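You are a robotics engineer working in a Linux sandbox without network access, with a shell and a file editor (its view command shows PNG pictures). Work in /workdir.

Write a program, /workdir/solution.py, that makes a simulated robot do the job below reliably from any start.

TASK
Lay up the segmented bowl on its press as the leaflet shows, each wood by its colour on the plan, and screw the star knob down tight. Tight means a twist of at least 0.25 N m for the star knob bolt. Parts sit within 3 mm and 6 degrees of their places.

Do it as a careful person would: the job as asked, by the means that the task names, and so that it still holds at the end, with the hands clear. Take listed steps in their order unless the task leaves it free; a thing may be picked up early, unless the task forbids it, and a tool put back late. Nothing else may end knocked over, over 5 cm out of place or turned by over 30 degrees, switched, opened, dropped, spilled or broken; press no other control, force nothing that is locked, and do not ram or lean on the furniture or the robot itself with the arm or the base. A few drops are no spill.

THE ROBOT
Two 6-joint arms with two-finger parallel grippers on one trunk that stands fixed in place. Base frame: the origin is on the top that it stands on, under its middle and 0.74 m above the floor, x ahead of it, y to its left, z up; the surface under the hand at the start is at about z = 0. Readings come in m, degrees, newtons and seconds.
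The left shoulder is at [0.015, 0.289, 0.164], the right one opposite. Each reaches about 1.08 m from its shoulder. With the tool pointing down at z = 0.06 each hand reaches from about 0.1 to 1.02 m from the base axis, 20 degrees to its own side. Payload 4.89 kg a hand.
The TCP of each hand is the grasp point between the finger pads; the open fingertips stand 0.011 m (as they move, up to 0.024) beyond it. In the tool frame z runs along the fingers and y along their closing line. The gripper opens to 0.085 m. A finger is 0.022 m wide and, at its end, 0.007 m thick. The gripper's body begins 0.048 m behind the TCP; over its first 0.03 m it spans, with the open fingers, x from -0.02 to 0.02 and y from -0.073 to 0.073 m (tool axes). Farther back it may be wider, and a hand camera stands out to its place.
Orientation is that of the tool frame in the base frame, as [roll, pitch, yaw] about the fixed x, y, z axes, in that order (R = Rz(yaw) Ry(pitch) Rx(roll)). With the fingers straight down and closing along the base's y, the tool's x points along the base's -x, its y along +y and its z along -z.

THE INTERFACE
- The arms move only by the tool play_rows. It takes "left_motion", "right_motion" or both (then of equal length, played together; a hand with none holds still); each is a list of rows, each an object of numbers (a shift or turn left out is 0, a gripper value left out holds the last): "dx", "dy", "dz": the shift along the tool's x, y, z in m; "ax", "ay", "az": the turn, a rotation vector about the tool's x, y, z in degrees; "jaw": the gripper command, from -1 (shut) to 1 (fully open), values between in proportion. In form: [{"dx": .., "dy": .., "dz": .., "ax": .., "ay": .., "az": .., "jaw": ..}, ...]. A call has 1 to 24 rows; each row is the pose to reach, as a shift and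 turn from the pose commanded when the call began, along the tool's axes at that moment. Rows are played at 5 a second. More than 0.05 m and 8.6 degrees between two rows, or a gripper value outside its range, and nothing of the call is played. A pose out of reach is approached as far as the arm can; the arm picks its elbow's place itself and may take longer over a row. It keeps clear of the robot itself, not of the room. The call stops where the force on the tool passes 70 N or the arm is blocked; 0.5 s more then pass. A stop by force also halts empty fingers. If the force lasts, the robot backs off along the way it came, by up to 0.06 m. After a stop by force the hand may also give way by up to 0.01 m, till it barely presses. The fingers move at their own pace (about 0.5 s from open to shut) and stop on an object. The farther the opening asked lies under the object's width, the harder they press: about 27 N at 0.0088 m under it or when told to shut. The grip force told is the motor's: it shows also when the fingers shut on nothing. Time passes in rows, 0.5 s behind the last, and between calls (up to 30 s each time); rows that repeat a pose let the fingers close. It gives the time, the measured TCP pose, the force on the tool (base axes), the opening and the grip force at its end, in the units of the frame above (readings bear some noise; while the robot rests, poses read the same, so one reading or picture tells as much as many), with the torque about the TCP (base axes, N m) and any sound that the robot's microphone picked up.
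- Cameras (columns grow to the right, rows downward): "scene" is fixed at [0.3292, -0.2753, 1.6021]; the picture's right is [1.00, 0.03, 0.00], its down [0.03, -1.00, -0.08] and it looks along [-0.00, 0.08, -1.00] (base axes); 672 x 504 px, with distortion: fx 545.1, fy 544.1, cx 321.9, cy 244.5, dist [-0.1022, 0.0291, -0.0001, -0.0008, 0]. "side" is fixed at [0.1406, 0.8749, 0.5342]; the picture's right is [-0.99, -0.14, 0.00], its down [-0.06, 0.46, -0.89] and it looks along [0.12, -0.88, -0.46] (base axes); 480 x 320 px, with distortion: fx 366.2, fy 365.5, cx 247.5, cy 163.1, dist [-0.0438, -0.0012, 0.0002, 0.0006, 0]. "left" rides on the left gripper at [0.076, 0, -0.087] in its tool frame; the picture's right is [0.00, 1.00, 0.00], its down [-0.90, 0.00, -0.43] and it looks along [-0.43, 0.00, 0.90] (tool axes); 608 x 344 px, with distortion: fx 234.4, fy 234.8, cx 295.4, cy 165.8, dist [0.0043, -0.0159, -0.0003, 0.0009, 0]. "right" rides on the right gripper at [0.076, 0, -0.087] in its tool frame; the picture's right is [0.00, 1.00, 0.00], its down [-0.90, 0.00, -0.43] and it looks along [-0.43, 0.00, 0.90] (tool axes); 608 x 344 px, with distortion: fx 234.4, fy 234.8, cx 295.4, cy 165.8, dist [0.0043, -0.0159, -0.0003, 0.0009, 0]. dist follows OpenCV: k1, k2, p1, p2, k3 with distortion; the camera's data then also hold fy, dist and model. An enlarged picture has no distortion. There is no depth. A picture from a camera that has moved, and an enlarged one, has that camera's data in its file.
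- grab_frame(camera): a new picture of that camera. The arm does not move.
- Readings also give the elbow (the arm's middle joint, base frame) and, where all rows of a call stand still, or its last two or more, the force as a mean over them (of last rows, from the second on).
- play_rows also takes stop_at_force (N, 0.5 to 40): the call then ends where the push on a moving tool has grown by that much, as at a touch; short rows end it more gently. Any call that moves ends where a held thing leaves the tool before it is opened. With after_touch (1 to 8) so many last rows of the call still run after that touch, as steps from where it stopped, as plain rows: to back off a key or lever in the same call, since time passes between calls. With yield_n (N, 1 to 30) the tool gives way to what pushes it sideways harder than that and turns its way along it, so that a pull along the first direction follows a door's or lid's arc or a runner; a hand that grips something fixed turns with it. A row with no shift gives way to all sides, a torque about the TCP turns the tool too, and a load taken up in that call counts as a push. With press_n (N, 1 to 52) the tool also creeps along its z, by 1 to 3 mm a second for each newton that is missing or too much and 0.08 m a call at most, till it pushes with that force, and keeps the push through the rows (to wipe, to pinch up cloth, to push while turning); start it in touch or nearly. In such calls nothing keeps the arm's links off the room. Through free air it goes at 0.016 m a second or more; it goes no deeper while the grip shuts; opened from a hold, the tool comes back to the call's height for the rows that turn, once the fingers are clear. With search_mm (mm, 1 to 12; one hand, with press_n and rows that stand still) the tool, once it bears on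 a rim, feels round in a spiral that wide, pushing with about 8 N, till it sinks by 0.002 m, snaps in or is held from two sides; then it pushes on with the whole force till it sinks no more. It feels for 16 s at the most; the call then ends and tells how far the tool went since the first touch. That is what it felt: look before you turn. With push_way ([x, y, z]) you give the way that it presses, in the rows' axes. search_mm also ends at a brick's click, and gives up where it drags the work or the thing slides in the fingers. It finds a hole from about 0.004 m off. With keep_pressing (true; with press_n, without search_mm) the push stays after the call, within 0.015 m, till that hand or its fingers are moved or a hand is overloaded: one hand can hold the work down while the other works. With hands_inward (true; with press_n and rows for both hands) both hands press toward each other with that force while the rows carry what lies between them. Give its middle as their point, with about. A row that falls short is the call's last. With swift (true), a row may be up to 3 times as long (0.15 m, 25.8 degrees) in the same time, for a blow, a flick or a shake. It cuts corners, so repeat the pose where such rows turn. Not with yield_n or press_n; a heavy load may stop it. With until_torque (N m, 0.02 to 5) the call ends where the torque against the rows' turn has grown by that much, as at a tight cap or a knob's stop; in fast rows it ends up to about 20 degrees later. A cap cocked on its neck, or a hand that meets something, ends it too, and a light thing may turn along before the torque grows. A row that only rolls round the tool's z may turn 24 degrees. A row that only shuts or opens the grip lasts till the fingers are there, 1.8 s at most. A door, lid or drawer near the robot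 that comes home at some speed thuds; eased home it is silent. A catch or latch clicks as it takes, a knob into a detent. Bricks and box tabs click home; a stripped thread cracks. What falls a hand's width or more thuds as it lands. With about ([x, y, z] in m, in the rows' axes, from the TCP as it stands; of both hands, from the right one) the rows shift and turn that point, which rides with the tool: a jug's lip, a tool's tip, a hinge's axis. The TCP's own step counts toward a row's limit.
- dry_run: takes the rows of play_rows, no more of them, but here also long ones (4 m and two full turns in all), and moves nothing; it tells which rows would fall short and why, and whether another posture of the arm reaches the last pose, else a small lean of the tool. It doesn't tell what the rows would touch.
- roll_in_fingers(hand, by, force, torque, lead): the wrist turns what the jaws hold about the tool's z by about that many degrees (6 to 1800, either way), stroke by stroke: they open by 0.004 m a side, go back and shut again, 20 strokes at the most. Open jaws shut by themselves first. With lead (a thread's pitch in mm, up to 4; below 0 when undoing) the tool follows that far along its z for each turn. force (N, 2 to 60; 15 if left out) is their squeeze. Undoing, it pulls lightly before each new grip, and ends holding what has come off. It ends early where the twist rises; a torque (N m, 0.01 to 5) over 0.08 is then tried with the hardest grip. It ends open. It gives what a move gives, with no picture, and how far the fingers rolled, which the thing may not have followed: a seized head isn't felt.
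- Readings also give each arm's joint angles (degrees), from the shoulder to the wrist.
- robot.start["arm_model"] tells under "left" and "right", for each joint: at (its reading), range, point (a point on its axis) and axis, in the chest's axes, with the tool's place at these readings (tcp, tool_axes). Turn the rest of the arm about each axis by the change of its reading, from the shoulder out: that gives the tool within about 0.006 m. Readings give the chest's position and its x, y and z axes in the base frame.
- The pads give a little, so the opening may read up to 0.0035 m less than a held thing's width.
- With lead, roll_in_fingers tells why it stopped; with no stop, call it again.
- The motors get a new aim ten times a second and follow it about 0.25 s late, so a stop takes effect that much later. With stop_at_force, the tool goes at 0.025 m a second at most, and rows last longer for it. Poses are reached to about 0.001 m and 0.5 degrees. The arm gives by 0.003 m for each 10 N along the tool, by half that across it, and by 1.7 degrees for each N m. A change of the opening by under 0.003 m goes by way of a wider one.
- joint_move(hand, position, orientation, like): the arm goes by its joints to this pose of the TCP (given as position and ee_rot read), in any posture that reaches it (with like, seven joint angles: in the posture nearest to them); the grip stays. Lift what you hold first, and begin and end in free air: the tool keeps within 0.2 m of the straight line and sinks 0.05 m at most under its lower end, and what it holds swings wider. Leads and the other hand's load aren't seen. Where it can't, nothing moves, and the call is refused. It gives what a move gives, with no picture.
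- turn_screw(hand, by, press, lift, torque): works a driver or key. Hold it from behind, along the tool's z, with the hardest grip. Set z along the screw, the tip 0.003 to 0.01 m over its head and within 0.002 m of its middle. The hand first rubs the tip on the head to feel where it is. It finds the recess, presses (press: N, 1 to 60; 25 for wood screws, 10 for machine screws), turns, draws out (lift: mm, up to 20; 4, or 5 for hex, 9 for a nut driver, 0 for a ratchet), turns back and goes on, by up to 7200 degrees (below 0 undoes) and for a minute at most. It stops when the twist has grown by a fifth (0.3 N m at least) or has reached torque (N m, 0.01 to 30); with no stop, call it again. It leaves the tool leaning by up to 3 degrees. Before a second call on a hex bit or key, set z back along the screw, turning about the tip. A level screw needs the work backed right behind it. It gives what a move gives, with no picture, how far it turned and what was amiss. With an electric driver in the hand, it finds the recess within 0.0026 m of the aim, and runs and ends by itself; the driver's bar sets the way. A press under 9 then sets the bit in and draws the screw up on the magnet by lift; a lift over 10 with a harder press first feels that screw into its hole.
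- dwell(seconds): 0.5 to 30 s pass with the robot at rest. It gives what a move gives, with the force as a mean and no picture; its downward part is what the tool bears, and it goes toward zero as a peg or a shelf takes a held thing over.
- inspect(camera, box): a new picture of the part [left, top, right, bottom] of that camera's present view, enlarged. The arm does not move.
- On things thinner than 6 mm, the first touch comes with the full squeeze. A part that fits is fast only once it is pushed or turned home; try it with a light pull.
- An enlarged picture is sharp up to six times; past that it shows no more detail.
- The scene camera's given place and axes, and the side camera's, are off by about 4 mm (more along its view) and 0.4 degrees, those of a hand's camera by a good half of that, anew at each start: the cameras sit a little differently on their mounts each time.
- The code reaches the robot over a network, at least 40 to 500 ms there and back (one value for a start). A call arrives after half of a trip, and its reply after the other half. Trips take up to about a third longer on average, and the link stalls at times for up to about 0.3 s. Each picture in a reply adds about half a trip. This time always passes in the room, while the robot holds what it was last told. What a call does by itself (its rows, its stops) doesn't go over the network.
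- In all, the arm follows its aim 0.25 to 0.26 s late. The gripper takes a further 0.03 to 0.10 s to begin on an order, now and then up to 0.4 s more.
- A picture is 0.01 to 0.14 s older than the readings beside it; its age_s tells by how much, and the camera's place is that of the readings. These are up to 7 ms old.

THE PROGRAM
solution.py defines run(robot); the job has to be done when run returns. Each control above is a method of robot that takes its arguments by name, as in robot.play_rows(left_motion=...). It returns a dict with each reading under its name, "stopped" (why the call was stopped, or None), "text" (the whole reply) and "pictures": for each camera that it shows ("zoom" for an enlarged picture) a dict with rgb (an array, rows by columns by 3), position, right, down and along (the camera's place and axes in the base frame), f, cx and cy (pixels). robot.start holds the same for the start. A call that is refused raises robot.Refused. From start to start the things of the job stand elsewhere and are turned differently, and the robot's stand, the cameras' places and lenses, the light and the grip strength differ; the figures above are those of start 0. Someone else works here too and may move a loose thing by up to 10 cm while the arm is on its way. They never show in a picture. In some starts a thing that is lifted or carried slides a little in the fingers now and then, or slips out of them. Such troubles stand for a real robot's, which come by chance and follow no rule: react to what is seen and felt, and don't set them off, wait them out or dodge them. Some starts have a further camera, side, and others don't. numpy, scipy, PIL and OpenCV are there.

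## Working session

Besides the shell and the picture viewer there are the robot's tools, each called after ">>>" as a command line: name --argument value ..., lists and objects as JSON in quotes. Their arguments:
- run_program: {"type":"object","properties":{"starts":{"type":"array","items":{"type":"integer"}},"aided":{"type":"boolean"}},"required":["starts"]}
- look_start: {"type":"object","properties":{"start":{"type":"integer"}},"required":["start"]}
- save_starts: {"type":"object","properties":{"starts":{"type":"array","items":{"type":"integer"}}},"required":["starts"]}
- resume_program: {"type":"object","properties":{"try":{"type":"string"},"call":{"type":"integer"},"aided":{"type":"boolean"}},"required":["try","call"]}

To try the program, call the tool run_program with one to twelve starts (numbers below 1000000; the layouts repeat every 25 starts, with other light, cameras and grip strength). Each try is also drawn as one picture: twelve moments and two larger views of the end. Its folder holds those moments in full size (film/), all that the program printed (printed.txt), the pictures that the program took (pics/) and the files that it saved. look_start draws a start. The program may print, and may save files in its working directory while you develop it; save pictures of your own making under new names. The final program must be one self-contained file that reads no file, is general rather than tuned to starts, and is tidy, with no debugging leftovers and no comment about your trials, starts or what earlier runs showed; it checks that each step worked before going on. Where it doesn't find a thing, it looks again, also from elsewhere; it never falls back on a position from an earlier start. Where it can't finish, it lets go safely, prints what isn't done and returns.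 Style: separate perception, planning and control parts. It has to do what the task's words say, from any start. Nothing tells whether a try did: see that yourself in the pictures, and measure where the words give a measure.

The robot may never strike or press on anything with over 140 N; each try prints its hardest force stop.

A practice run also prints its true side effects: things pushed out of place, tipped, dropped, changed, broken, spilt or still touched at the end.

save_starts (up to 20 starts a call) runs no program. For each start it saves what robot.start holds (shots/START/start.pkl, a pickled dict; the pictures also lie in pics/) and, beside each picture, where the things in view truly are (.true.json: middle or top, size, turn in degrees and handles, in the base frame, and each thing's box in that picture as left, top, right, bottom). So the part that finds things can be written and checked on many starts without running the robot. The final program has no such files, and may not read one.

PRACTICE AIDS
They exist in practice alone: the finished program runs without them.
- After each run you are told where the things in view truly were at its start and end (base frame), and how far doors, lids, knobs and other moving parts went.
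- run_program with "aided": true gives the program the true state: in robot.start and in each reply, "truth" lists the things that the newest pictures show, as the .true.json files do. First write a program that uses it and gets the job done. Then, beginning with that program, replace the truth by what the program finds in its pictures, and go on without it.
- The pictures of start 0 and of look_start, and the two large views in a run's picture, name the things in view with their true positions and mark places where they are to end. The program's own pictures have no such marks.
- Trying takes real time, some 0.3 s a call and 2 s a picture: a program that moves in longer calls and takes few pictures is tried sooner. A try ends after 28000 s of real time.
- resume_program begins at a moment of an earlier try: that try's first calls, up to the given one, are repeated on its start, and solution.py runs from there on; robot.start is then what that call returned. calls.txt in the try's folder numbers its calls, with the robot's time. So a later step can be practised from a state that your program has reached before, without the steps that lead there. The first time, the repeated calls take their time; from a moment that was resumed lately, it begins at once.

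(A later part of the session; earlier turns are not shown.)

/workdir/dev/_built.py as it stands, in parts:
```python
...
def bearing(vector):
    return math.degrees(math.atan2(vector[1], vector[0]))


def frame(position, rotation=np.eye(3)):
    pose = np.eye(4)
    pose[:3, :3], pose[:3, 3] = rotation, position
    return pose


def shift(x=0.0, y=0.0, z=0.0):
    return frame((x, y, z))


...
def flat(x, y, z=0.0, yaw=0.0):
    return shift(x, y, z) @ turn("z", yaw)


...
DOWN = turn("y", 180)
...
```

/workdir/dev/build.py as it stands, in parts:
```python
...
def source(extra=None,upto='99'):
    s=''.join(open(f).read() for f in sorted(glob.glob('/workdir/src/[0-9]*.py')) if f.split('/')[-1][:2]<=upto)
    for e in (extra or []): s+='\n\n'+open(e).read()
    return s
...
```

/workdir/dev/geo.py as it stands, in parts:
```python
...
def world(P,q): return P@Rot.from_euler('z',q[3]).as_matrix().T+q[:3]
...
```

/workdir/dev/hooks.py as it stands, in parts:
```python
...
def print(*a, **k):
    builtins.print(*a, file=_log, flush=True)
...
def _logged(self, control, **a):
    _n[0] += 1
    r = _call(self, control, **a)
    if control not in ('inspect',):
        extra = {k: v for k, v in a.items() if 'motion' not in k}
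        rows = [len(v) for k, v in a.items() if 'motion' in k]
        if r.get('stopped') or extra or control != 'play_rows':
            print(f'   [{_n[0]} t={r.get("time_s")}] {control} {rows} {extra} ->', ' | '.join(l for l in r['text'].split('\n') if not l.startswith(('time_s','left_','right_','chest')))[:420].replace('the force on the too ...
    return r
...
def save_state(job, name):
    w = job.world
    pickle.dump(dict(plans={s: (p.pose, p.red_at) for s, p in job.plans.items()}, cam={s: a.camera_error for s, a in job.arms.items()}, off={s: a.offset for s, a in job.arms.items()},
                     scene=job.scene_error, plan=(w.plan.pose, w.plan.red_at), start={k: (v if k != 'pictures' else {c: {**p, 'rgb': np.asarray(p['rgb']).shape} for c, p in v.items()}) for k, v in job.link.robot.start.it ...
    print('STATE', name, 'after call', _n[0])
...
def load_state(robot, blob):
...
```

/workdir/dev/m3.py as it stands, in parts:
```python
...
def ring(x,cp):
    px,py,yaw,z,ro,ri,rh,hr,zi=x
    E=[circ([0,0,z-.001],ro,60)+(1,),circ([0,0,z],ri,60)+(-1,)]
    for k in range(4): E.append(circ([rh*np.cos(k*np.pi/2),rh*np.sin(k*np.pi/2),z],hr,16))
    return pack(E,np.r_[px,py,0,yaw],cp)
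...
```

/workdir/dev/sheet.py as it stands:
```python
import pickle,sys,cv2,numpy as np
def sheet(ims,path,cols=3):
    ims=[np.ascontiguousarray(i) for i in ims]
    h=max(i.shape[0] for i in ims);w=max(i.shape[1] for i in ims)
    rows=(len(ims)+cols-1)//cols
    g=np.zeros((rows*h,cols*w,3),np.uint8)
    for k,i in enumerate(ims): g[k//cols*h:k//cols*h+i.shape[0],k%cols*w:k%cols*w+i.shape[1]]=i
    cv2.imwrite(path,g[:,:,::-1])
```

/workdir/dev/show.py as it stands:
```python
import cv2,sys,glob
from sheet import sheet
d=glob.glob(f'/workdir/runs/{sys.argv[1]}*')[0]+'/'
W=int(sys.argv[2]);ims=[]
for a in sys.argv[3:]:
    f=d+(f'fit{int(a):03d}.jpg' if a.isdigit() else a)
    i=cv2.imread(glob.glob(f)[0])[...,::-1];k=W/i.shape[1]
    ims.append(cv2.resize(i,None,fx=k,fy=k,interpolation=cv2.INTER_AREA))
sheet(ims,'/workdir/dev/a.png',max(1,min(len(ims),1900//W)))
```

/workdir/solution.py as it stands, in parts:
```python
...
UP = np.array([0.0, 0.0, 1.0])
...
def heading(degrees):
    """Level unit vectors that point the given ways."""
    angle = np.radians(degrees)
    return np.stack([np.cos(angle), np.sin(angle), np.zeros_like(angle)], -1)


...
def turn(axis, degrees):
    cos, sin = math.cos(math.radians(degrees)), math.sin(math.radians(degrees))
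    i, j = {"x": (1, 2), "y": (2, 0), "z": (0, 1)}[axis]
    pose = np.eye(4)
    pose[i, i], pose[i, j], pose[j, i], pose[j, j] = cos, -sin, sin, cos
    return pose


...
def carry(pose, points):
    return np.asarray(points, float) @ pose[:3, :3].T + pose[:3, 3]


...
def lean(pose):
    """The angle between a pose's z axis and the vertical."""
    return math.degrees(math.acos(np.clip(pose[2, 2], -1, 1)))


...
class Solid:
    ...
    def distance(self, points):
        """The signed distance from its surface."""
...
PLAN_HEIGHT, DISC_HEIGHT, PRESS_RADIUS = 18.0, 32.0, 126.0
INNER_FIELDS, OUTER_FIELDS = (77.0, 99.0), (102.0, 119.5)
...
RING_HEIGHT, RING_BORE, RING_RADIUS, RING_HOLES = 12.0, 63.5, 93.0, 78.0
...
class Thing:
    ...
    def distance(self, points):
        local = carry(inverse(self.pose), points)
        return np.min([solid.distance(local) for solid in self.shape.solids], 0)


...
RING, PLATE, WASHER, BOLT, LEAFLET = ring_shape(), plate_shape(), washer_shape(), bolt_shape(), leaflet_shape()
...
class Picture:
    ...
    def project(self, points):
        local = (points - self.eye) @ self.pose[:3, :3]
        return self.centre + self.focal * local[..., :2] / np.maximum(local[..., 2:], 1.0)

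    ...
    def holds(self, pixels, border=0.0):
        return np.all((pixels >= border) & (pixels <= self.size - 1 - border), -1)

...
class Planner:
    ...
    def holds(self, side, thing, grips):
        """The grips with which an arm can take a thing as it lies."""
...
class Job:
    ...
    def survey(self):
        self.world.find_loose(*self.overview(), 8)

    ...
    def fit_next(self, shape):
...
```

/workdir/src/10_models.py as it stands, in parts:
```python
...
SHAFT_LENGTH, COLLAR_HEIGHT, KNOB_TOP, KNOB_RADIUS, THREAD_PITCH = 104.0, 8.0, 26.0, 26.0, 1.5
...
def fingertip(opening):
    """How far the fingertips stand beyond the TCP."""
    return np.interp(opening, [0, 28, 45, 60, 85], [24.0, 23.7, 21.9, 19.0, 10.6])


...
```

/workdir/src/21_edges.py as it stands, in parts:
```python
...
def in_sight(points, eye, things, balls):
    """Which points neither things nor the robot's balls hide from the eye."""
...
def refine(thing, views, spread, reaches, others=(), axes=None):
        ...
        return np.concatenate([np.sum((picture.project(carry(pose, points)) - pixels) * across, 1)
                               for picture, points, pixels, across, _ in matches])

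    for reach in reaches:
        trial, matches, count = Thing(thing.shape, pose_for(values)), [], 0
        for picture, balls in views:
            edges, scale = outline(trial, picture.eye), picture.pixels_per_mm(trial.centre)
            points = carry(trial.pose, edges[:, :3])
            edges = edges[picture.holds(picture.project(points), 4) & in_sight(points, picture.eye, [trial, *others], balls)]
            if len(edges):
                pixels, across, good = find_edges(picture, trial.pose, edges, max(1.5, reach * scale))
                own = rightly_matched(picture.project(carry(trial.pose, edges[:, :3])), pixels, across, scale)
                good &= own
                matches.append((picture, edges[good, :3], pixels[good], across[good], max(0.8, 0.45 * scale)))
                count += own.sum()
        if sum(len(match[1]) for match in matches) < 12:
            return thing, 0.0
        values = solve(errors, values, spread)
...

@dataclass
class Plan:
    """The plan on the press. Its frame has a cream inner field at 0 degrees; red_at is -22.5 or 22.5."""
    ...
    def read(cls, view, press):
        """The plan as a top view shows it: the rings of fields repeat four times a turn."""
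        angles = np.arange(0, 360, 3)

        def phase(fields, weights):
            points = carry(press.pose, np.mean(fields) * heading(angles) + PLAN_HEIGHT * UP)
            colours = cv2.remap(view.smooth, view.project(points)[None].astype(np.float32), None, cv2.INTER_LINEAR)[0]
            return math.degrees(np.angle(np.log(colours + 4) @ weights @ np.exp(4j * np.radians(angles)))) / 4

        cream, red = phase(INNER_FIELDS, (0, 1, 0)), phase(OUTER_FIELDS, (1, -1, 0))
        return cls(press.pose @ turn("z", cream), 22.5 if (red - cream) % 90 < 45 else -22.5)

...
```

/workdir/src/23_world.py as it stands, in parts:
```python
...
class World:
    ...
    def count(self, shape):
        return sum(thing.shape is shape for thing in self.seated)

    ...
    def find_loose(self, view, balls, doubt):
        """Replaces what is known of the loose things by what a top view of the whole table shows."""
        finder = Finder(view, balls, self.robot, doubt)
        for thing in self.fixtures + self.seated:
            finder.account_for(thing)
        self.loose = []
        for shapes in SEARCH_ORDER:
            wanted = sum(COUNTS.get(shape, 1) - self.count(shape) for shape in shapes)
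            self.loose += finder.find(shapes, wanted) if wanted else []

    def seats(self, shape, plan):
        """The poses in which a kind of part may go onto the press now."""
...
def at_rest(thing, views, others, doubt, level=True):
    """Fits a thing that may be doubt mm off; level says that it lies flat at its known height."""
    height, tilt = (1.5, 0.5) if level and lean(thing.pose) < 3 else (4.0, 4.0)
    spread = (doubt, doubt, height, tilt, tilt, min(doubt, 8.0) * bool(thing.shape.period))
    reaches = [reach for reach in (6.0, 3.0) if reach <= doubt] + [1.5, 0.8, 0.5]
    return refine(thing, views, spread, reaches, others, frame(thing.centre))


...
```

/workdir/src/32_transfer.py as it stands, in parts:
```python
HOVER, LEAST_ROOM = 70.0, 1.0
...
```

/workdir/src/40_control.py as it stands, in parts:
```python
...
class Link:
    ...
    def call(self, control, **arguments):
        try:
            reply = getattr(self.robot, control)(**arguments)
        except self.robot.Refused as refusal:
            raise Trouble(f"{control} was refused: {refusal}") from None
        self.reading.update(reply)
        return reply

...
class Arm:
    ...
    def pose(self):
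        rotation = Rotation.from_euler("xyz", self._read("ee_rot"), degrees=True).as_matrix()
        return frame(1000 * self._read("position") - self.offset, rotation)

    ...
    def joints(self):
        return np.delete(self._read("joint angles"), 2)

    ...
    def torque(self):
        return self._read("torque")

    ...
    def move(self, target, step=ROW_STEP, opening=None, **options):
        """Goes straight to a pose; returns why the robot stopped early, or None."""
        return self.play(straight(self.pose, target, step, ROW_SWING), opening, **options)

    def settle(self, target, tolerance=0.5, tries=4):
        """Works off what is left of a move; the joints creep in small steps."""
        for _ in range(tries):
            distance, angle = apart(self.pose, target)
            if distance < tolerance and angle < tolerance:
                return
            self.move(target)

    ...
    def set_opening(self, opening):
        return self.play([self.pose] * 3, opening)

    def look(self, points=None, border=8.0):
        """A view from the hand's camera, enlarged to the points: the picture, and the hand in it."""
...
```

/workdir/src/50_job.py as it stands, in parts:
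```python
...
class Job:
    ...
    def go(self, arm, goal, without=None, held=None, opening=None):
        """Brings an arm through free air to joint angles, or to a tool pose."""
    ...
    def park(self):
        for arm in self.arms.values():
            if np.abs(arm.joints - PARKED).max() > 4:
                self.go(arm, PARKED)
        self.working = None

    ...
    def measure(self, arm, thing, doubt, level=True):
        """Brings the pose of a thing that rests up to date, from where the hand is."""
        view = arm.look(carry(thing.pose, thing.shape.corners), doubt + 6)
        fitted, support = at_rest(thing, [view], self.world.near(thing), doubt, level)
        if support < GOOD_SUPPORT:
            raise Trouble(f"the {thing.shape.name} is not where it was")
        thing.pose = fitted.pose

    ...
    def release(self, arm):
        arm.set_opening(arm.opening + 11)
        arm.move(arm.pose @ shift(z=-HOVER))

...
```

View /workdir/dev/a.png

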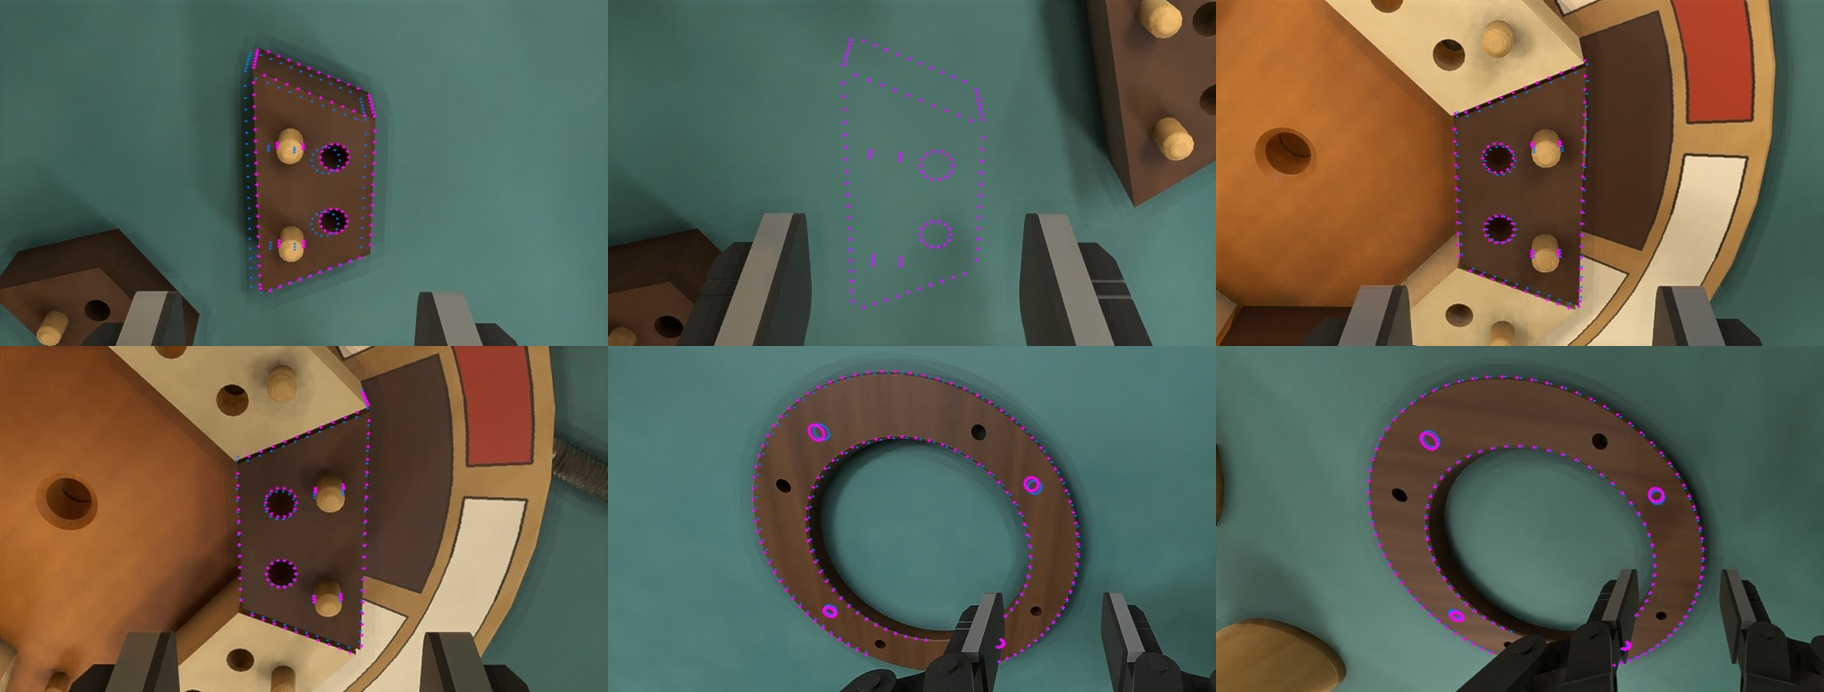

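```bash
cd /workdir; python - <<'EOF'
p='/workdir/src/21_edges.py';s=open(p).read()
a=s.index('        angles = np.arange(0, 360, 3)');b=s.index('        return cls(press.pose')
s=s[:a]+'''        def phase(fields, weights):
            colours = quarter_turn(view, press.pose, np.mean(fields), PLAN_HEIGHT)
            return math.degrees(np.angle(colours @ weights @ np.exp(4j * np.radians(np.arange(90))))) / 4

        cream, red = phase(INNER_FIELDS, (0, 1, 0)), phase(OUTER_FIELDS, (1, -1, 0))
'''+s[b:]
s=s.replace('''@dataclass
class Plan:''','''def quarter_turn(picture, pose, radius, height):
    """The logarithms of the colours round a circle, degree by degree, summed over its four quarters."""
    pixels = picture.project(carry(pose, radius * heading(np.arange(360)) + height * UP))
    colours = cv2.remap(picture.smooth, pixels[None].astype(np.float32), None, cv2.INTER_LINEAR)
    return np.log(colours + 4).reshape(4, 90, 3).sum(0)


def by_its_holes(picture, ring):
    """The rim ring, turned so that its holes lie on the dark spots of its band."""
    brightness = quarter_turn(picture, ring.pose, RING_HOLES, RING_HEIGHT)[:, 0]
    spots = sum(np.roll(brightness, step) for step in (-1, 0, 1)) - 0.75 * sum(np.roll(brightness, step) for step in (-6, -5, 5, 6))
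    return Thing(RING, ring.pose @ turn("z", np.argmin(spots)))


@dataclass
class Plan:''')
s=s.replace('''            edges = edges[picture.holds(picture.project(points), 4) & in_sight(points, picture.eye, [trial, *others], balls)]
''','''            apart_from_others = np.all([other.distance(points) > 2 for other in others], 0)
            edges = edges[picture.holds(picture.project(points), 4) & apart_from_others
                          & in_sight(points, picture.eye, [trial, *others], balls)]
''')
open(p,'w').write(s)
p='/workdir/src/23_world.py';s=open(p).read()
s=s.replace('''if wanted else []
''','''if wanted else []
        self.loose = [by_its_holes(view, thing) if thing.shape is RING else thing for thing in self.loose]
''')
s=s.replace("height, tilt = (1.5, 0.5) if level and lean(thing.pose) < 3 else (4.0, 4.0)","height, tilt = (4.0, 4.0) if lean(thing.pose) > 3 else (1.5, 0.5) if level else (3.0, 1.5)")
open(p,'w').write(s)
p='/workdir/dev/hooks.py';s=open(p).read()
s=s.replace("if not l.startswith(('time_s','left_','right_','chest'))","if not l.startswith(('time_s','left_','right_','chest')) and 'joints allow' not in l")
open(p,'w').write(s)
EOF
cat > dev/res.py <<'EOF'
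# python res.py RUN STATE main.py : builds a solution that resumes from a saved state
import sys,glob,base64,pickle,build
d=glob.glob(f'/workdir/runs/{sys.argv[1]}*')[0]
b=open(f'{d}/{sys.argv[2]}.pkl','rb').read()
open('/workdir/solution.py','w').write(build.source(['/workdir/dev/hooks.py',sys.argv[3]])+f'\nBLOB={base64.b64encode(b)!r}\n')
compile(open('/workdir/solution.py').read(),'s','exec')
print(d.split('/')[-1],'call',pickle.loads(b)['n'])
EOF
cat > dev/t2.py <<'EOF'
def run(robot):
    job = load_state(robot, BLOB)
    try:
        job.survey()
        for shape in (RING, PLATE, WASHER, BOLT):
            if not job.world.count(shape):
                job.fit_next(shape)
                save_state(job, shape.name.replace(' ', '_'))
    except Exception:
        print(traceback.format_exc())
EOF
cd dev; python res.py 011 long_cream_segment t2.py
```

```text
011_start1 call 469
```

>>> resume_program --try "011_start1" --call 469

```text
start 1: the program ran to its end; ended at 999 s after 105 calls; force stops 0; side effects: sb bolt is still touched; picture: runs/012_start1/film.png
truly, at the start (base frame, m): short cream segment middle [0.151, 0.143, 0.016], turned 15.0 degrees; short brown segment middle [0.298, 0.236, 0.016], turned -114.0 degrees; short cream segment middle [0.204, 0.392, 0.016], turned 110.0 degrees; short brown segment middle [0.366, 0.254, 0.016], turned -77.0 degrees; short cream segment middle [0.217, 0.217, 0.016], turned -117.0 degrees; short brown segment middle [0.367, 0.145, 0.016], turned -89.0 degrees; short cream segment middle [0.311, 0.141, 0.016], turned 64.0 degrees; short brown segment middle [0.277, 0.355, 0.016], turned 147.0 degrees; long red segment middle [0.426, 0.151, 0.016], turned -116.0 degrees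; long cream segment middle [0.531, 0.257, 0.011], turned -92.0 degrees; long red segment middle [0.384, 0.343, 0.016], turned -115.0 degrees; long cream segment middle [0.373, 0.442, 0.011], turned 6.0 degrees; long red segment middle [0.559, 0.077, 0.016], turned -77.0 degrees; long cream segment middle [0.444, 0.245, 0.011], turned -88.0 degrees; long red segment middle [0.495, 0.149, 0.016], turned -92.0 degrees; long cream segment middle [0.488, 0.428, 0.011], turned -24.0 degrees
truly, at the end (base frame, m): short cream segment middle [0.38, 0.008, 0.047], turned 0.0 degrees; short brown segment middle [0.421, -0.091, 0.047], turned -135.0 degrees; short cream segment middle [0.38, -0.108, 0.047], turned 180.0 degrees; short brown segment middle [0.421, -0.009, 0.047], turned -45.0 degrees; short cream segment middle [0.438, -0.05, 0.047], turned -90.0 degrees; short brown segment middle [0.339, -0.009, 0.047], turned 45.0 degrees; short cream segment middle [0.322, -0.05, 0.047], turned 89.0 degrees; short brown segment middle [0.339, -0.091, 0.047], turned 134.0 degrees; long red segment middle [0.444, -0.076, 0.069], turned -112.0 degrees; long cream segment middle [0.407, -0.115, 0.065], turned -158.0 degrees; long red segment middle [0.315, -0.022, 0.069], turned 67.0 degrees; long cream segment middle [0.315, -0.076, 0.065], turned 113.0 degrees; long red segment middle [0.407, 0.015, 0.069], turned -22.0 degrees; long cream segment middle [0.444, -0.023, 0.065], turned -68.0 degrees; long red segment middle [0.352, -0.114, 0.069], turned 156.0 degrees; long cream segment middle [0.353, 0.015, 0.065], turned 23.0 degrees
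```

```bash
cd /workdir/runs/012*; pwd; cat log.txt | cut -c1-330
```

```text
/workdir/runs/012_start1
   [1 t=827.7] dwell [] {'seconds': 0.5} -> 
== rim ring right [ 567.77 -279.54] 6.0 5.3 [ 67.77 -39.13  26.04 155.88  90.    -0.  ]
   fit1 call486 rim ring sup 0.89 moved [-0.53 -0.48  0.51 -0.05  0.03  0.55] at [ 567.56 -280.23    0.51]
   [487 t=868.3] play_rows [1] {'stop_at_force': 8} -> 
   fit2 call489 rim ring sup 0.91 moved [-0.11  0.1  -0.11 -0.04  0.06  0.01] at [ 567.41 -280.19    0.41]
   [490 t=871.9] play_rows [1] {'stop_at_force': 8} -> 
closed 28.9 [0.6 0.3 1.5]
lifted 28.9 [-0.3  0.1 -1. ] [ 0.02 -0.08 -0.05]
   fit3 call494 rim ring sup 0.77 moved [ 0.94  0.96 -0.12 -0.    0.08 -0.89] at [379.09 -50.81 123.09]
   [495 t=881.2] play_rows [1] {'stop_at_force': 6} -> 
None [ 2.71 -2.13 11.84 -0.33 -0.31  0.01] [-0.1  0.8 -1.1]
settled [ 0.29  0.23 11.35 -0.27  0.01  0.11] [ 0.   0.4 -1. ]
   [500 t=887.0] play_rows [2] {'stop_at_force': 10} -> stopped in row 2 (right hand): FORCE
True [ 0.79  1.18  0.26  0.05  0.17 -0.29] [-0.2 -0.2  1.8] [ 0.04 -0.06  0.06]
   [501 t=889.0] play_rows [6] {'press_n': 15, 'push_way': [-0.0, 0.0017453283658983227, 0.9999984769132876]} -> 
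None [ 1.6   0.48  0.61  0.24  0.52 -0.29] [-2.1 -2.  14. ] [-0.19  0.27  0.04]
   fit4 call502 rim ring sup 0.77 moved [-0.43  0.25  0.36  0.1   0.17 -0.06] at [379.62 -47.97  77.17]
   fit5 call505 rim ring sup 0.83 moved [-0.06  0.08 -0.43 -0.38 -0.59  0.12] at [379.57 -47.99  76.46]
SEATED [ 1.14  0.78  0.27 -0.14 -0.07 -0.17]
STATE rim_ring after call 505
== pressure plate right [ 309.2 -454.9] 6.0 2.9 [   0.     -0.     38.93  -23.49 -178.46   -0.  ]
   fit6 call507 pressure plate sup 0.84 moved [-1.13 -1.41  0.87  0.03 -0.04  0.  ] at [ 308.08 -456.31    0.87]
   [508 t=900.4] play_rows [1] {'stop_at_force': 8} -> 
   fit7 call511 pressure plate sup 0.92 moved [-0.   -0.22  0.43  0.01 -0.02  0.  ] at [ 308.08 -456.53    1.3 ]
   [512 t=904.9] play_rows [1] {'stop_at_force': 8} -> 
closed 49.9 [-0.6  0.6 -0.2]
lifted 49.9 [-0.5 -0.1 -2. ] [-0.02 -0.01  0.01]
   fit8 call518 pressure plate sup 0.91 moved [ 0.37  0.13 -1.58  0.11  0.02 -0.  ] at [379.71 -45.12 126.82]
   [519 t=917.3] play_rows [1] {'stop_at_force': 6} -> 
None [-1.27 -1.18  7.36 -0.02 -0.05 -0.  ] [ 0.   0.  -2.1]
settled [-0.76 -0.36  9.56  0.01  0.04 -0.  ] [-0.4  0.8 -2.1]
   [524 t=922.6] play_rows [1] {'stop_at_force': 10} -> 
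False [-0.23  1.33 -0.04  0.01  0.04 -0.  ] [ 1.7 -1.7  2.4] [0.   0.06 0.05]
   [525 t=924.6] play_rows [6] {'press_n': 15, 'push_way': [-0.0, 0.001745328365898323, 0.9999984769132878]} -> 
None [-0.11  1.22 -0.14 -0.02 -0.05 -0.  ] [-1.9 -2.6 12.7] [-0.08  0.1   0.09]
   fit9 call526 pressure plate sup 0.85 moved [ 0.18 -0.09  0.06  0.12 -0.13 -0.  ] at [378.62 -47.37  82.39]
   fit10 call529 pressure plate sup 0.87 moved [-0.23  0.12 -0.16  0.11 -0.02 -0.  ] at [378.47 -47.63  82.17]
SEATED [-0.24  1.13 -0.29  0.09 -0.07 -0.  ]
STATE pressure_plate after call 529
== washer right [ 114.06 -120.35] 6.0 6.5 [   0.     -0.     28.28 -173.87   46.59    0.  ]
   fit11 call531 washer sup 1.00 moved [-1.62 -1.52  1.65  0.09  0.14 -0.  ] at [ 112.39 -121.81    1.65]
   [532 t=936.5] play_rows [1] {'stop_at_force': 8} -> 
   fit12 call534 washer sup 0.97 moved [ 0.28  0.24 -0.12 -0.    0.03 -0.  ] at [ 112.68 -121.58    1.53]
   [535 t=940.0] play_rows [1] {'stop_at_force': 8} -> 
closed 31.3 [ 0.1  0.  -0.1]
lifted 31.3 [-0.3 -0.6  0.1] [-0.04  0.02  0.  ]
   fit13 call541 washer sup 1.00 moved [-0.57 -0.14  0.21 -0.16  0.2  -0.  ] at [380.07 -49.12 159.02]
   [542 t=950.6] play_rows [1] {'stop_at_force': 6} -> 
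None [ 0.16  0.27  8.05  0.1   0.05 -0.  ] [ 0.5  0.3 -0.8]
settled [-0.46 -0.6   6.45  0.05 -0.04 -0.  ] [-0.2 -1.  -0.8]
   [547 t=956.1] play_rows [1] {'stop_at_force': 10} -> stopped in row 1 (right hand): FORCE
True [ 0.51  0.31  1.75  0.05 -0.04 -0.  ] [0.5 0.  1.1] [ 0.01 -0.02  0.01]
   [548 t=958.1] play_rows [6] {'press_n': 15, 'push_way': [-0.0017453283658983086, 0.005235955856592883, 0.9999847691815926]} -> 
None [ 0.54  0.44  1.55 -0.08  0.15 -0.  ] [-1.9 -1.3 15.8] [-0.1   0.23  0.01]
   fit14 call549 washer sup 1.00 moved [ 0.15 -0.14 -0.01  0.09 -0.15  0.  ] at [379.22 -47.72 115.7 ]
   fit15 call552 washer sup 1.00 moved [-0.47 -0.13 -0.09  0.07  0.1   0.  ] at [378.72 -47.61 115.6 ]
SEATED [ 0.2   0.14  1.44 -0.01  0.25 -0.  ]
STATE washer after call 552
== star knob bolt right [ 200.8  -170.61] 6.0 6.8 [-13.09   0.    20.51   0.   105.     0.  ]
   fit16 call554 star knob bolt sup 0.75 moved [-1.15  1.12  3.31  0.09 -1.   -0.01] at [ 198.22 -172.62   23.48]
   [555 t=968.8] play_rows [1] {'stop_at_force': 8} -> 
   fit17 call557 star knob bolt sup 0.73 moved [ 1.7   0.32  0.96 -0.03  1.24 -0.06] at [ 197.12 -173.32   21.99]
   [558 t=972.5] play_rows [1] {'stop_at_force': 8} -> 
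closed 52.6 [-0.7 -0.4 -0.3]
lifted 52.6 [-0.7  0.  -0.6] [-0.01  0.03 -0.03]
   fit18 call565 star knob bolt sup 0.77 moved [-0.59  0.43  0.    0.5   0.15  0.17] at [378.27 -47.51 250.03]
   [566 t=987.0] play_rows [1] {'stop_at_force': 6} -> 
None [  1.6    0.33 105.09   0.06   0.05  -0.01] [-0.3  0.8 -0.7]
settled [ -0.42  -0.23 106.85  -0.47   0.22  -0.05] [ 0.7  1.3 -1.2]
   fit19 call571 star knob bolt sup 0.79 moved [ 0.05 -0.11  0.12 -0.01  0.2  -0.07] at [379.19 -47.76 234.57]
   [572 t=996.7] play_rows [10] {'stop_at_force': 10} -> stopped in row 10 (right hand): FORCE
True [-0.22  1.09  7.69  0.01  0.14 -0.01] [ 0.3 -0.8 -0.9] [-0.03 -0.03  0.02]
   [573 t=998.7] play_rows [6] {'press_n': 15, 'push_way': [0.9659258262890682, 0.008581191610722072, 0.2586767505175535]} -> 
None [-0.47  0.73  7.11 -0.12  0.04 -0.09] [ 0.3  0.7 13.5] [0.04 0.01 0.01]
   fit20 call574 star knob bolt sup 0.32 moved [-0.75 -0.13 -0.36 -0.14  0.3  -0.06] at [378.82 -48.97 134.36]
Traceback (most recent call last):
  File "solution.py", line 1585, in run
    job.fit_next(shape)
    ~~~~~~~~~~~~^^^^^^^
  File "solution.py", line 1507, in fit_next
    self.seat(arm, transfer.thing, held, transfer.target)
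    ~~~~~~~~~^^^^^^^^^^^^^^^^^^^^^^^^^^^^^^^^^^^^^^^^^^^^
  File "solution.py", line 1490, in seat
    self.measure_held(arm, thing, held)
    ~~~~~~~~~~~~~~~~~^^^^^^^^^^^^^^^^^^
  File "solution.py", line 1432, in measure_held
    raise Trouble(f"the {thing.shape.name} is not seen in the hand")
<run_path>.Trouble: the star knob bolt is not seen in the hand
```

```bash
cd /workdir/dev; python show.py 012 608 3 5 10 15 16 19; tail -3 ../runs/012_start1/calls.txt
```

```text
572 996.7 s play_rows
573 998.7 s play_rows
574 999.0 s inspect
```

View /workdir/dev/a.png

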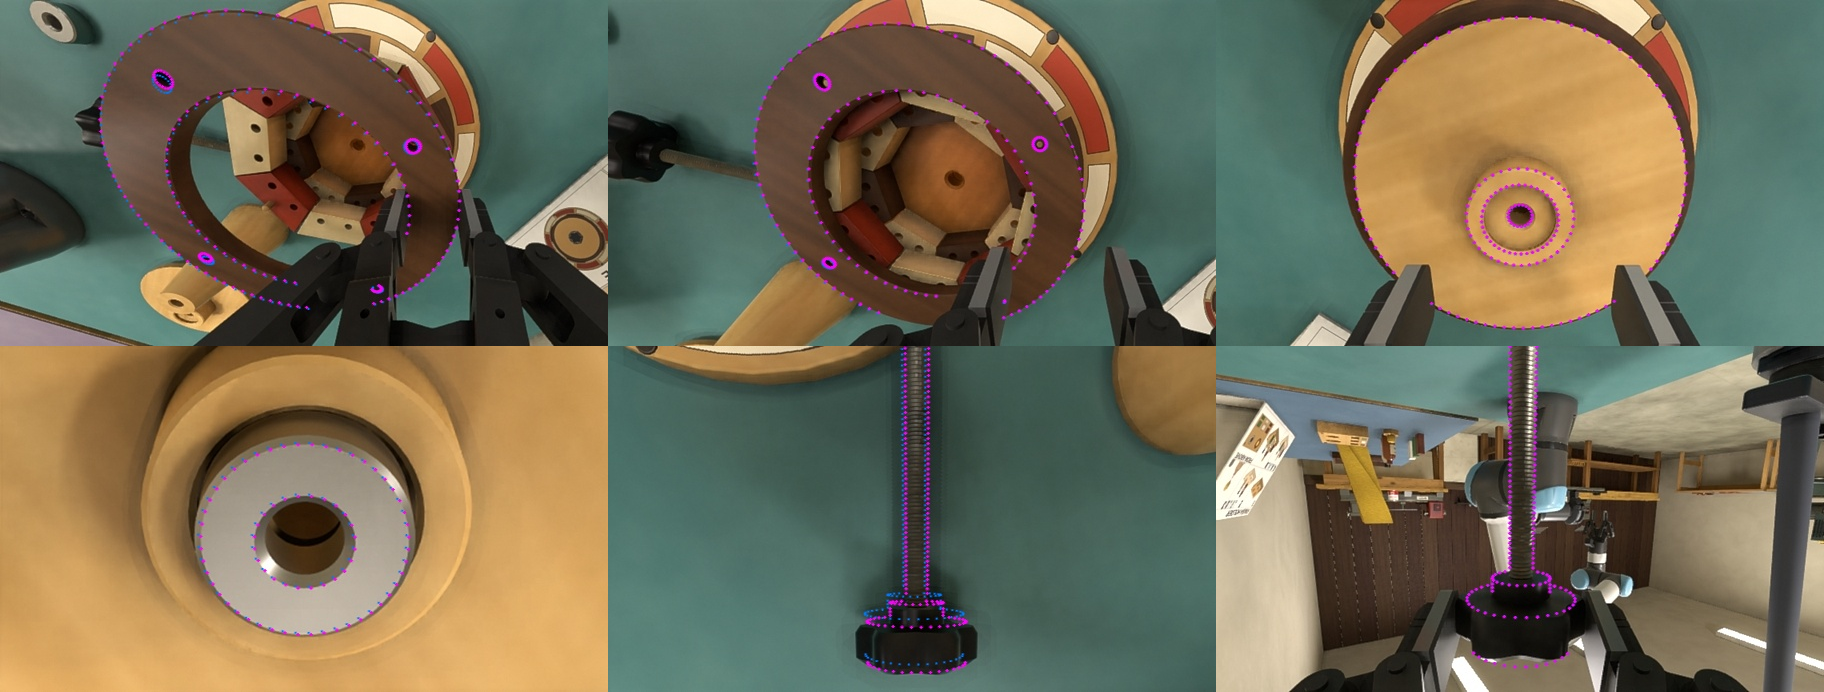

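```bash
cd /workdir/dev; cat > t3.py <<'EOF'
def run(robot):
    job = load_state(robot, BLOB)
    try:
        arm = job.arms['right']; w = job.world
        bolt = next(t for t in w.loose if t.shape is BOLT); w.loose.remove(bolt); w.seated.append(bolt)
        bolt.pose = flat(378.8, -48.5, 134.6)
        job.release(arm)
        best = min((flat(378.8, -48.5, 134.6, yaw) @ shift(z=COLLAR_HEIGHT + 1) @ DOWN @ shift(z=-fingertip(52)) for yaw in range(0, 360, 15)),
                   key=lambda t: abs(np.nan_to_num(arm.chain.joints(t)[0][5], nan=999)))
        job.go(arm, best @ shift(z=-HOVER), opening=66)
        try: job.measure(arm, bolt, 3.0, False)
        except Trouble as t: print(t)
        arm.move(best, stop_at_force=8); arm.settle(best)
        arm.look(carry(bolt.pose, BOLT.corners[96:]), 15)
        for k in range(6):
            r = job.link.call('roll_in_fingers', hand='right', by=720, force=20, torque=0.45, lead=1.5)
            print(r['text'], {k: v for k, v in r.items() if not k.startswith(('left', 'right', 'text', 'pictures', 'chest'))}, arm.pose[:3, 3], arm.joints)
            arm.look(carry(bolt.pose, BOLT.corners[96:]), 15)
            if arm.pose[2, 3] < best[2, 3] - 12: break
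        arm.move(arm.pose @ shift(z=-HOVER))
        arm.look(carry(bolt.pose, BOLT.corners[96:]), 15)
        job.park()
    except Exception:
        print(traceback.format_exc())
EOF
python res.py 012 washer t3.py
```

```text
012_start1 call 552
```

>>> resume_program --try "012_start1" --call 574

```text
start 1: the program ran to its end; ended at 1196 s after 29 calls; force stops 2, the hardest at 70 N; side effects: none; picture: runs/013_start1/film.png
truly, at the start (base frame, m): short cream segment middle [0.151, 0.143, 0.016], turned 15.0 degrees; short brown segment middle [0.298, 0.236, 0.016], turned -114.0 degrees; short cream segment middle [0.204, 0.392, 0.016], turned 110.0 degrees; short brown segment middle [0.366, 0.254, 0.016], turned -77.0 degrees; short cream segment middle [0.217, 0.217, 0.016], turned -117.0 degrees; short brown segment middle [0.367, 0.145, 0.016], turned -89.0 degrees; short cream segment middle [0.311, 0.141, 0.016], turned 64.0 degrees; short brown segment middle [0.277, 0.355, 0.016], turned 147.0 degrees; long red segment middle [0.426, 0.151, 0.016], turned -116.0 degrees; long cream segment middle [0.531, 0.257, 0.011], turned -92.0 degrees; long red segment middle [0.384, 0.343, 0.016], turned -115.0 degrees; long cream segment middle [0.373, 0.442, 0.011], turned 6.0 degrees; long red segment middle [0.559, 0.077, 0.016], turned -77.0 degrees; long cream segment middle [0.444, 0.245, 0.011], turned -88.0 degrees; long red segment middle [0.495, 0.149, 0.016], turned -92.0 degrees; long cream segment middle [0.488, 0.428, 0.011], turned -24.0 degrees
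truly, at the end (base frame, m): short cream segment middle [0.38, 0.008, 0.047], turned 0.0 degrees; short brown segment middle [0.421, -0.091, 0.048], turned -135.0 degrees; short cream segment middle [0.38, -0.108, 0.048], turned 180.0 degrees; short brown segment middle [0.421, -0.009, 0.047], turned -45.0 degrees; short cream segment middle [0.438, -0.05, 0.047], turned -90.0 degrees; short brown segment middle [0.339, -0.009, 0.047], turned 45.0 degrees; short cream segment middle [0.322, -0.05, 0.047], turned 89.0 degrees; short brown segment middle [0.339, -0.091, 0.047], turned 134.0 degrees; long red segment middle [0.444, -0.076, 0.069], turned -112.0 degrees; long cream segment middle [0.407, -0.115, 0.065], turned -158.0 degrees; long red segment middle [0.315, -0.022, 0.069], turned 67.0 degrees; long cream segment middle [0.315, -0.076, 0.065], turned 113.0 degrees; long red segment middle [0.407, 0.015, 0.069], turned -22.0 degrees; long cream segment middle [0.444, -0.023, 0.065], turned -68.0 degrees; long red segment middle [0.352, -0.114, 0.069], turned 156.0 degrees; long cream segment middle [0.353, 0.015, 0.065], turned 23.0 degrees
```

```bash
cd /workdir/runs/013*; pwd; grep -vE "^(left_|chest|right_(ee|elbow|joint)|time_s|left joints)" log.txt | cut -c1-500; ls pics | tail -4
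```

```text
/workdir/runs/013_start1
   [1 t=1000.4] dwell [] {'seconds': 0.5} -> 
   fit1 call558 star knob bolt sup 0.00 moved [0. 0. 0. 0. 0. 0.] at [378.8 -48.5 134.6]
the star knob bolt is not where it was
   [559 t=1015.8] play_rows [2] {'stop_at_force': 8} -> 
   [565 t=1021.4] roll_in_fingers [] {'hand': 'right', 'by': 720, 'force': 20, 'torque': 0.45, 'lead': 1.5} -> stops so far: 1, the hardest at 70 N | stopped: the force on the tool passed its limit at 70 N (the readings are from after the stop); the commanded pose is now the measured one | fingers rolled: 0.0 | strokes: 0
right_position: [0.3792, -0.0504, 0.1643]
right_wrist_force: [-1.0, 0.0, 0.7]
right_torque: [0.01, 0.03, 0.01]
right_finger_gap: 0.0525
right_gripper_force: 0.0
stops so far: 1, the hardest at 70 N
stopped: the force on the tool passed its limit at 70 N (the readings are from after the stop); the commanded pose is now the measured one
fingers rolled: 0.0
strokes: 0 {'stopped': 'the force on the tool passed its limit at 70 N (the readings are from after the stop); the commanded pose is now the measured one', 'time_s': 1021.4, 'stops so far': '1, the hardest at 70 N', 'fingers rolled': 0.0, 'strokes': 0} [379.31 -49.83 164.29] [ 33.3   2.9 114.8 117.9  90.1   3. ]
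   [567 t=1073.4] roll_in_fingers [] {'hand': 'right', 'by': 720, 'force': 20, 'torque': 0.45, 'lead': 1.5} -> stops so far: 1, the hardest at 70 N | fingers rolled: 720.0 | strokes: 6
right_position: [0.3797, -0.0502, 0.1632]
right_wrist_force: [0.2, 0.5, 0.1]
right_mean force: [-0.33, 0.04, -0.01]
right_torque: [-0.04, 0.02, 0.02]
right_finger_gap: 0.0728
right_gripper_force: 0.1
stops so far: 1, the hardest at 70 N
fingers rolled: 720.0
strokes: 6 {'stopped': None, 'time_s': 1073.4, 'stops so far': '1, the hardest at 70 N', 'fingers rolled': 720.0, 'strokes': 6} [379.76 -49.89 163.09] [ 33.2   3.  114.9 118.1  90.    3.1]
   [569 t=1125.7] roll_in_fingers [] {'hand': 'right', 'by': 720, 'force': 20, 'torque': 0.45, 'lead': 1.5} -> stops so far: 1, the hardest at 70 N | fingers rolled: 720.0 | strokes: 6
right_position: [0.3802, -0.0501, 0.1624]
right_wrist_force: [0.6, -0.3, 0.6]
right_mean force: [0.13, 0.17, 0.01]
right_torque: [0.01, -0.04, -0.03]
right_finger_gap: 0.0728
right_gripper_force: 0.1
stops so far: 1, the hardest at 70 N
fingers rolled: 720.0
strokes: 6 {'stopped': None, 'time_s': 1125.7, 'stops so far': '1, the hardest at 70 N', 'fingers rolled': 720.0, 'strokes': 6} [380.41 -49.83 162.19] [ 33.2   3.2 114.8 118.2  90.    3.6]
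   [571 t=1139.3] roll_in_fingers [] {'hand': 'right', 'by': 720, 'force': 20, 'torque': 0.45, 'lead': 1.5} -> stops so far: 2, the hardest at 70 N | stopped: the force on the tool passed its limit at 70 N (the readings are from after the stop); the commanded pose is now the measured one | fingers rolled: 150.0 | strokes: 2
right_position: [0.3801, -0.0503, 0.1622]
right_wrist_force: [2.3, 0.0, -2.1]
right_torque: [0.62, 0.22, -0.01]
right_finger_gap: 0.0485
right_gripper_force: 38.7
stops so far: 2, the hardest at 70 N
stopped: the force on the tool passed its limit at 70 N (the readings are from after the stop); the commanded pose is now the measured one
fingers rolled: 150.0
strokes: 2 {'stopped': 'the force on the tool passed its limit at 70 N (the readings are from after the stop); the commanded pose is now the measured one', 'time_s': 1139.3, 'stops so far': '2, the hardest at 70 N', 'fingers rolled': 150.0, 'strokes': 2} [380.31 -49.71 162.14] [ 33.    3.  115.1 118.6  89.6 -26.4]
   [573 t=1166.2] roll_in_fingers [] {'hand': 'right', 'by': 720, 'force': 20, 'torque': 0.45, 'lead': 1.5} -> stops so far: 2, the hardest at 70 N | fingers rolled: 285.0 | strokes: 4 | stopped: the twist at the wrist rose to the torque asked for
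right_position: [0.3803, -0.0503, 0.1621]
right_wrist_force: [-0.7, -0.2, -0.3]
right_mean force: [-0.04, 0.07, -0.07]
right_torque: [0.01, 0.0, 0.02]
right_finger_gap: 0.0731
right_gripper_force: 0.0
stops so far: 2, the hardest at 70 N
fingers rolled: 285.0
strokes: 4
stopped: the twist at the wrist rose to the torque asked for {'stopped': 'the twist at the wrist rose to the torque asked for', 'time_s': 1166.2, 'stops so far': '2, the hardest at 70 N', 'fingers rolled': 285.0, 'strokes': 4} [380.3  -49.56 161.81] [ 33.2   3.  115.3 119.   90.   40.4]
   [575 t=1178.5] roll_in_fingers [] {'hand': 'right', 'by': 720, 'force': 20, 'torque': 0.45, 'lead': 1.5} -> stops so far: 2, the hardest at 70 N | fingers rolled: 1.0 | strokes: 2 | stopped: the twist at the wrist rose to the torque asked for
right_position: [0.3802, -0.0503, 0.1624]
right_wrist_force: [0.1, -1.1, -0.3]
right_mean force: [-0.1, 0.19, 0.3]
right_torque: [-0.03, 0.01, 0.0]
right_finger_gap: 0.0731
right_gripper_force: 0.1
stops so far: 2, the hardest at 70 N
fingers rolled: 1.0
strokes: 2
stopped: the twist at the wrist rose to the torque asked for {'stopped': 'the twist at the wrist rose to the torque asked for', 'time_s': 1178.5, 'stops so far': '2, the hardest at 70 N', 'fingers rolled': 1.0, 'strokes': 2} [380.22 -49.85 162.04] [ 33.3   3.1 115.1 118.7  90.2  41.4]
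656_zoom.json
656_zoom.png
658_zoom.json
658_zoom.png
```

```bash
cd /workdir/dev; ls ../runs/013_start1/pics | grep png | tail -9 | tr '\n' ' '; python show.py 013 608 1 $(cd ../runs/013_start1; ls pics/*zoom.png | tail -8 | sed -n '1p;2p;3p;5p;8p')
```

```text
635_zoom.png 642_zoom.png 644_zoom.png 647_zoom.png 649_zoom.png 652_zoom.png 654_zoom.png 656_zoom.png 658_zoom.png 
```

View /workdir/dev/a.png

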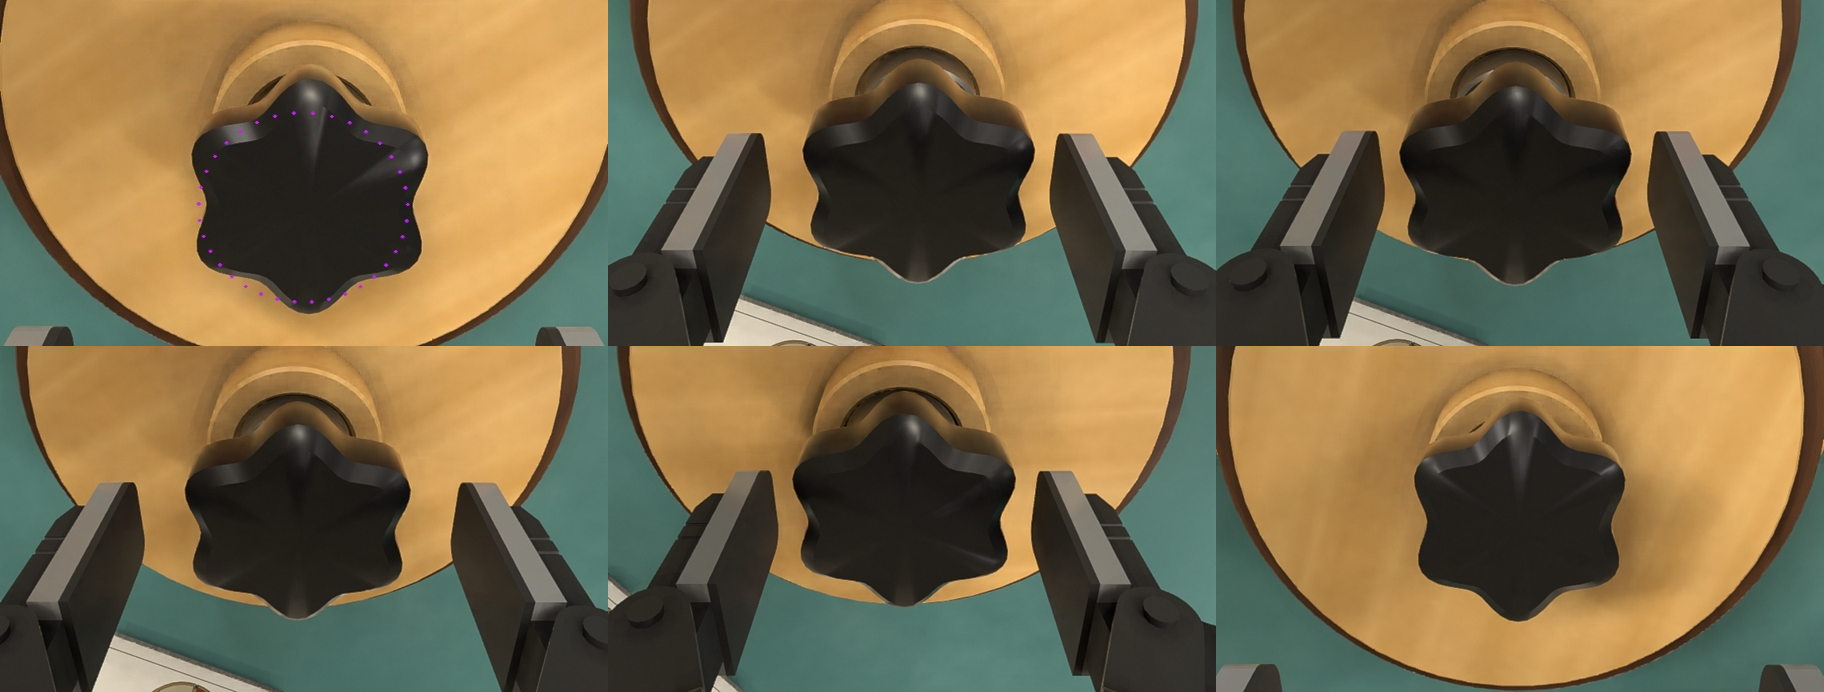

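```bash
cd /workdir/dev; grep -n roll ../runs/013_start1/calls.txt | head -2; cat > t3.py <<'EOF'
def run(robot):
    job = load_state(robot, BLOB)
    try:
        arm = job.arms['right']; w = job.world
        bolt = next(t for t in w.loose if t.shape is BOLT); w.loose.remove(bolt); w.seated.append(bolt)
        x, y = job.plans['right'].pose[:2, 3]
        def st(tag): print(tag, arm.pose[:3, 3], 'roll', arm.joints[5], 'gap', round(arm.opening, 1), job.link.reading['right_gripper_force'], arm.force, arm.torque, job.link.reading['time_s'])
        def squeeze(openings, **o):
            r = job.link.call('play_rows', right_motion=[{'jaw': 2 * g / 85 - 1} for g in openings], **o)
        def roll(by, step, **o):
            n = math.ceil(abs(by) / step)
            return job.link.call('play_rows', right_motion=[{'az': by * k / n} for k in range(1, n + 1)], **o)['stopped']
        arm.move(arm.pose @ shift(z=-40)); arm.set_opening(0)
        R = arm.pose[:3, :3]; R = (turn('z', bearing(-R[:, 0])) @ DOWN)[:3, :3]
        arm.settle(frame((x, y, 195), R)); st('above')
        arm.move(frame((x, y, 170), R), stop_at_force=4); st('touch')
        top = arm.pose[2, 3] - 24
        arm.move(frame((x, y, 195), R)); arm.set_opening(66)
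        z = top - 16 + fingertip(48)
        arm.move(frame((x, y, z), R), stop_at_force=8)
        roll(-150 - arm.joints[5], 23.5)
        turned = 0
        for k in range(9):
            R = (turn('z', bearing(-arm.pose[:3, 0])) @ DOWN)[:3, :3]
            arm.settle(frame((x, y, z - turned / 240), R), 0.4); st('centred')
            squeeze([58, 54, 50, 46, 42, 42]); st('shut')
            j0 = arm.joints[5]
            if turned < 1400:
                stop = roll(300, 20, until_torque=0.15); st('rolled')
            else:
                stop = False
                for i in range(15):
                    roll(20, 7); st('step')
                    if abs(arm.torque[2]) > 0.42: stop = True; break
            turned += arm.joints[5] - j0; print('turned', turned)
            if stop: break
            arm.set_opening(64); roll(-300, 23.5)
        for t in (0.3, 0.5):
            arm.set_opening(64); squeeze([58, 54, 50, 46, 42, 38, 38]); st('shut')
            roll(-0 + min(40, 170 - arm.joints[5]), 3, until_torque=t); st('until')
        arm.set_opening(64); arm.move(arm.pose @ shift(z=-40)); arm.set_opening(0)
        arm.move(frame((x, y, 160), arm.pose[:3, :3]), stop_at_force=4); st('touch')
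        arm.move(arm.pose @ shift(z=-40))
    except Exception:
        print(traceback.format_exc())
EOF
python res.py 012 washer t3.py
```

```text
587:587 1021.4 s roll_in_fingers
589:589 1073.4 s roll_in_fingers
012_start1 call 552
```

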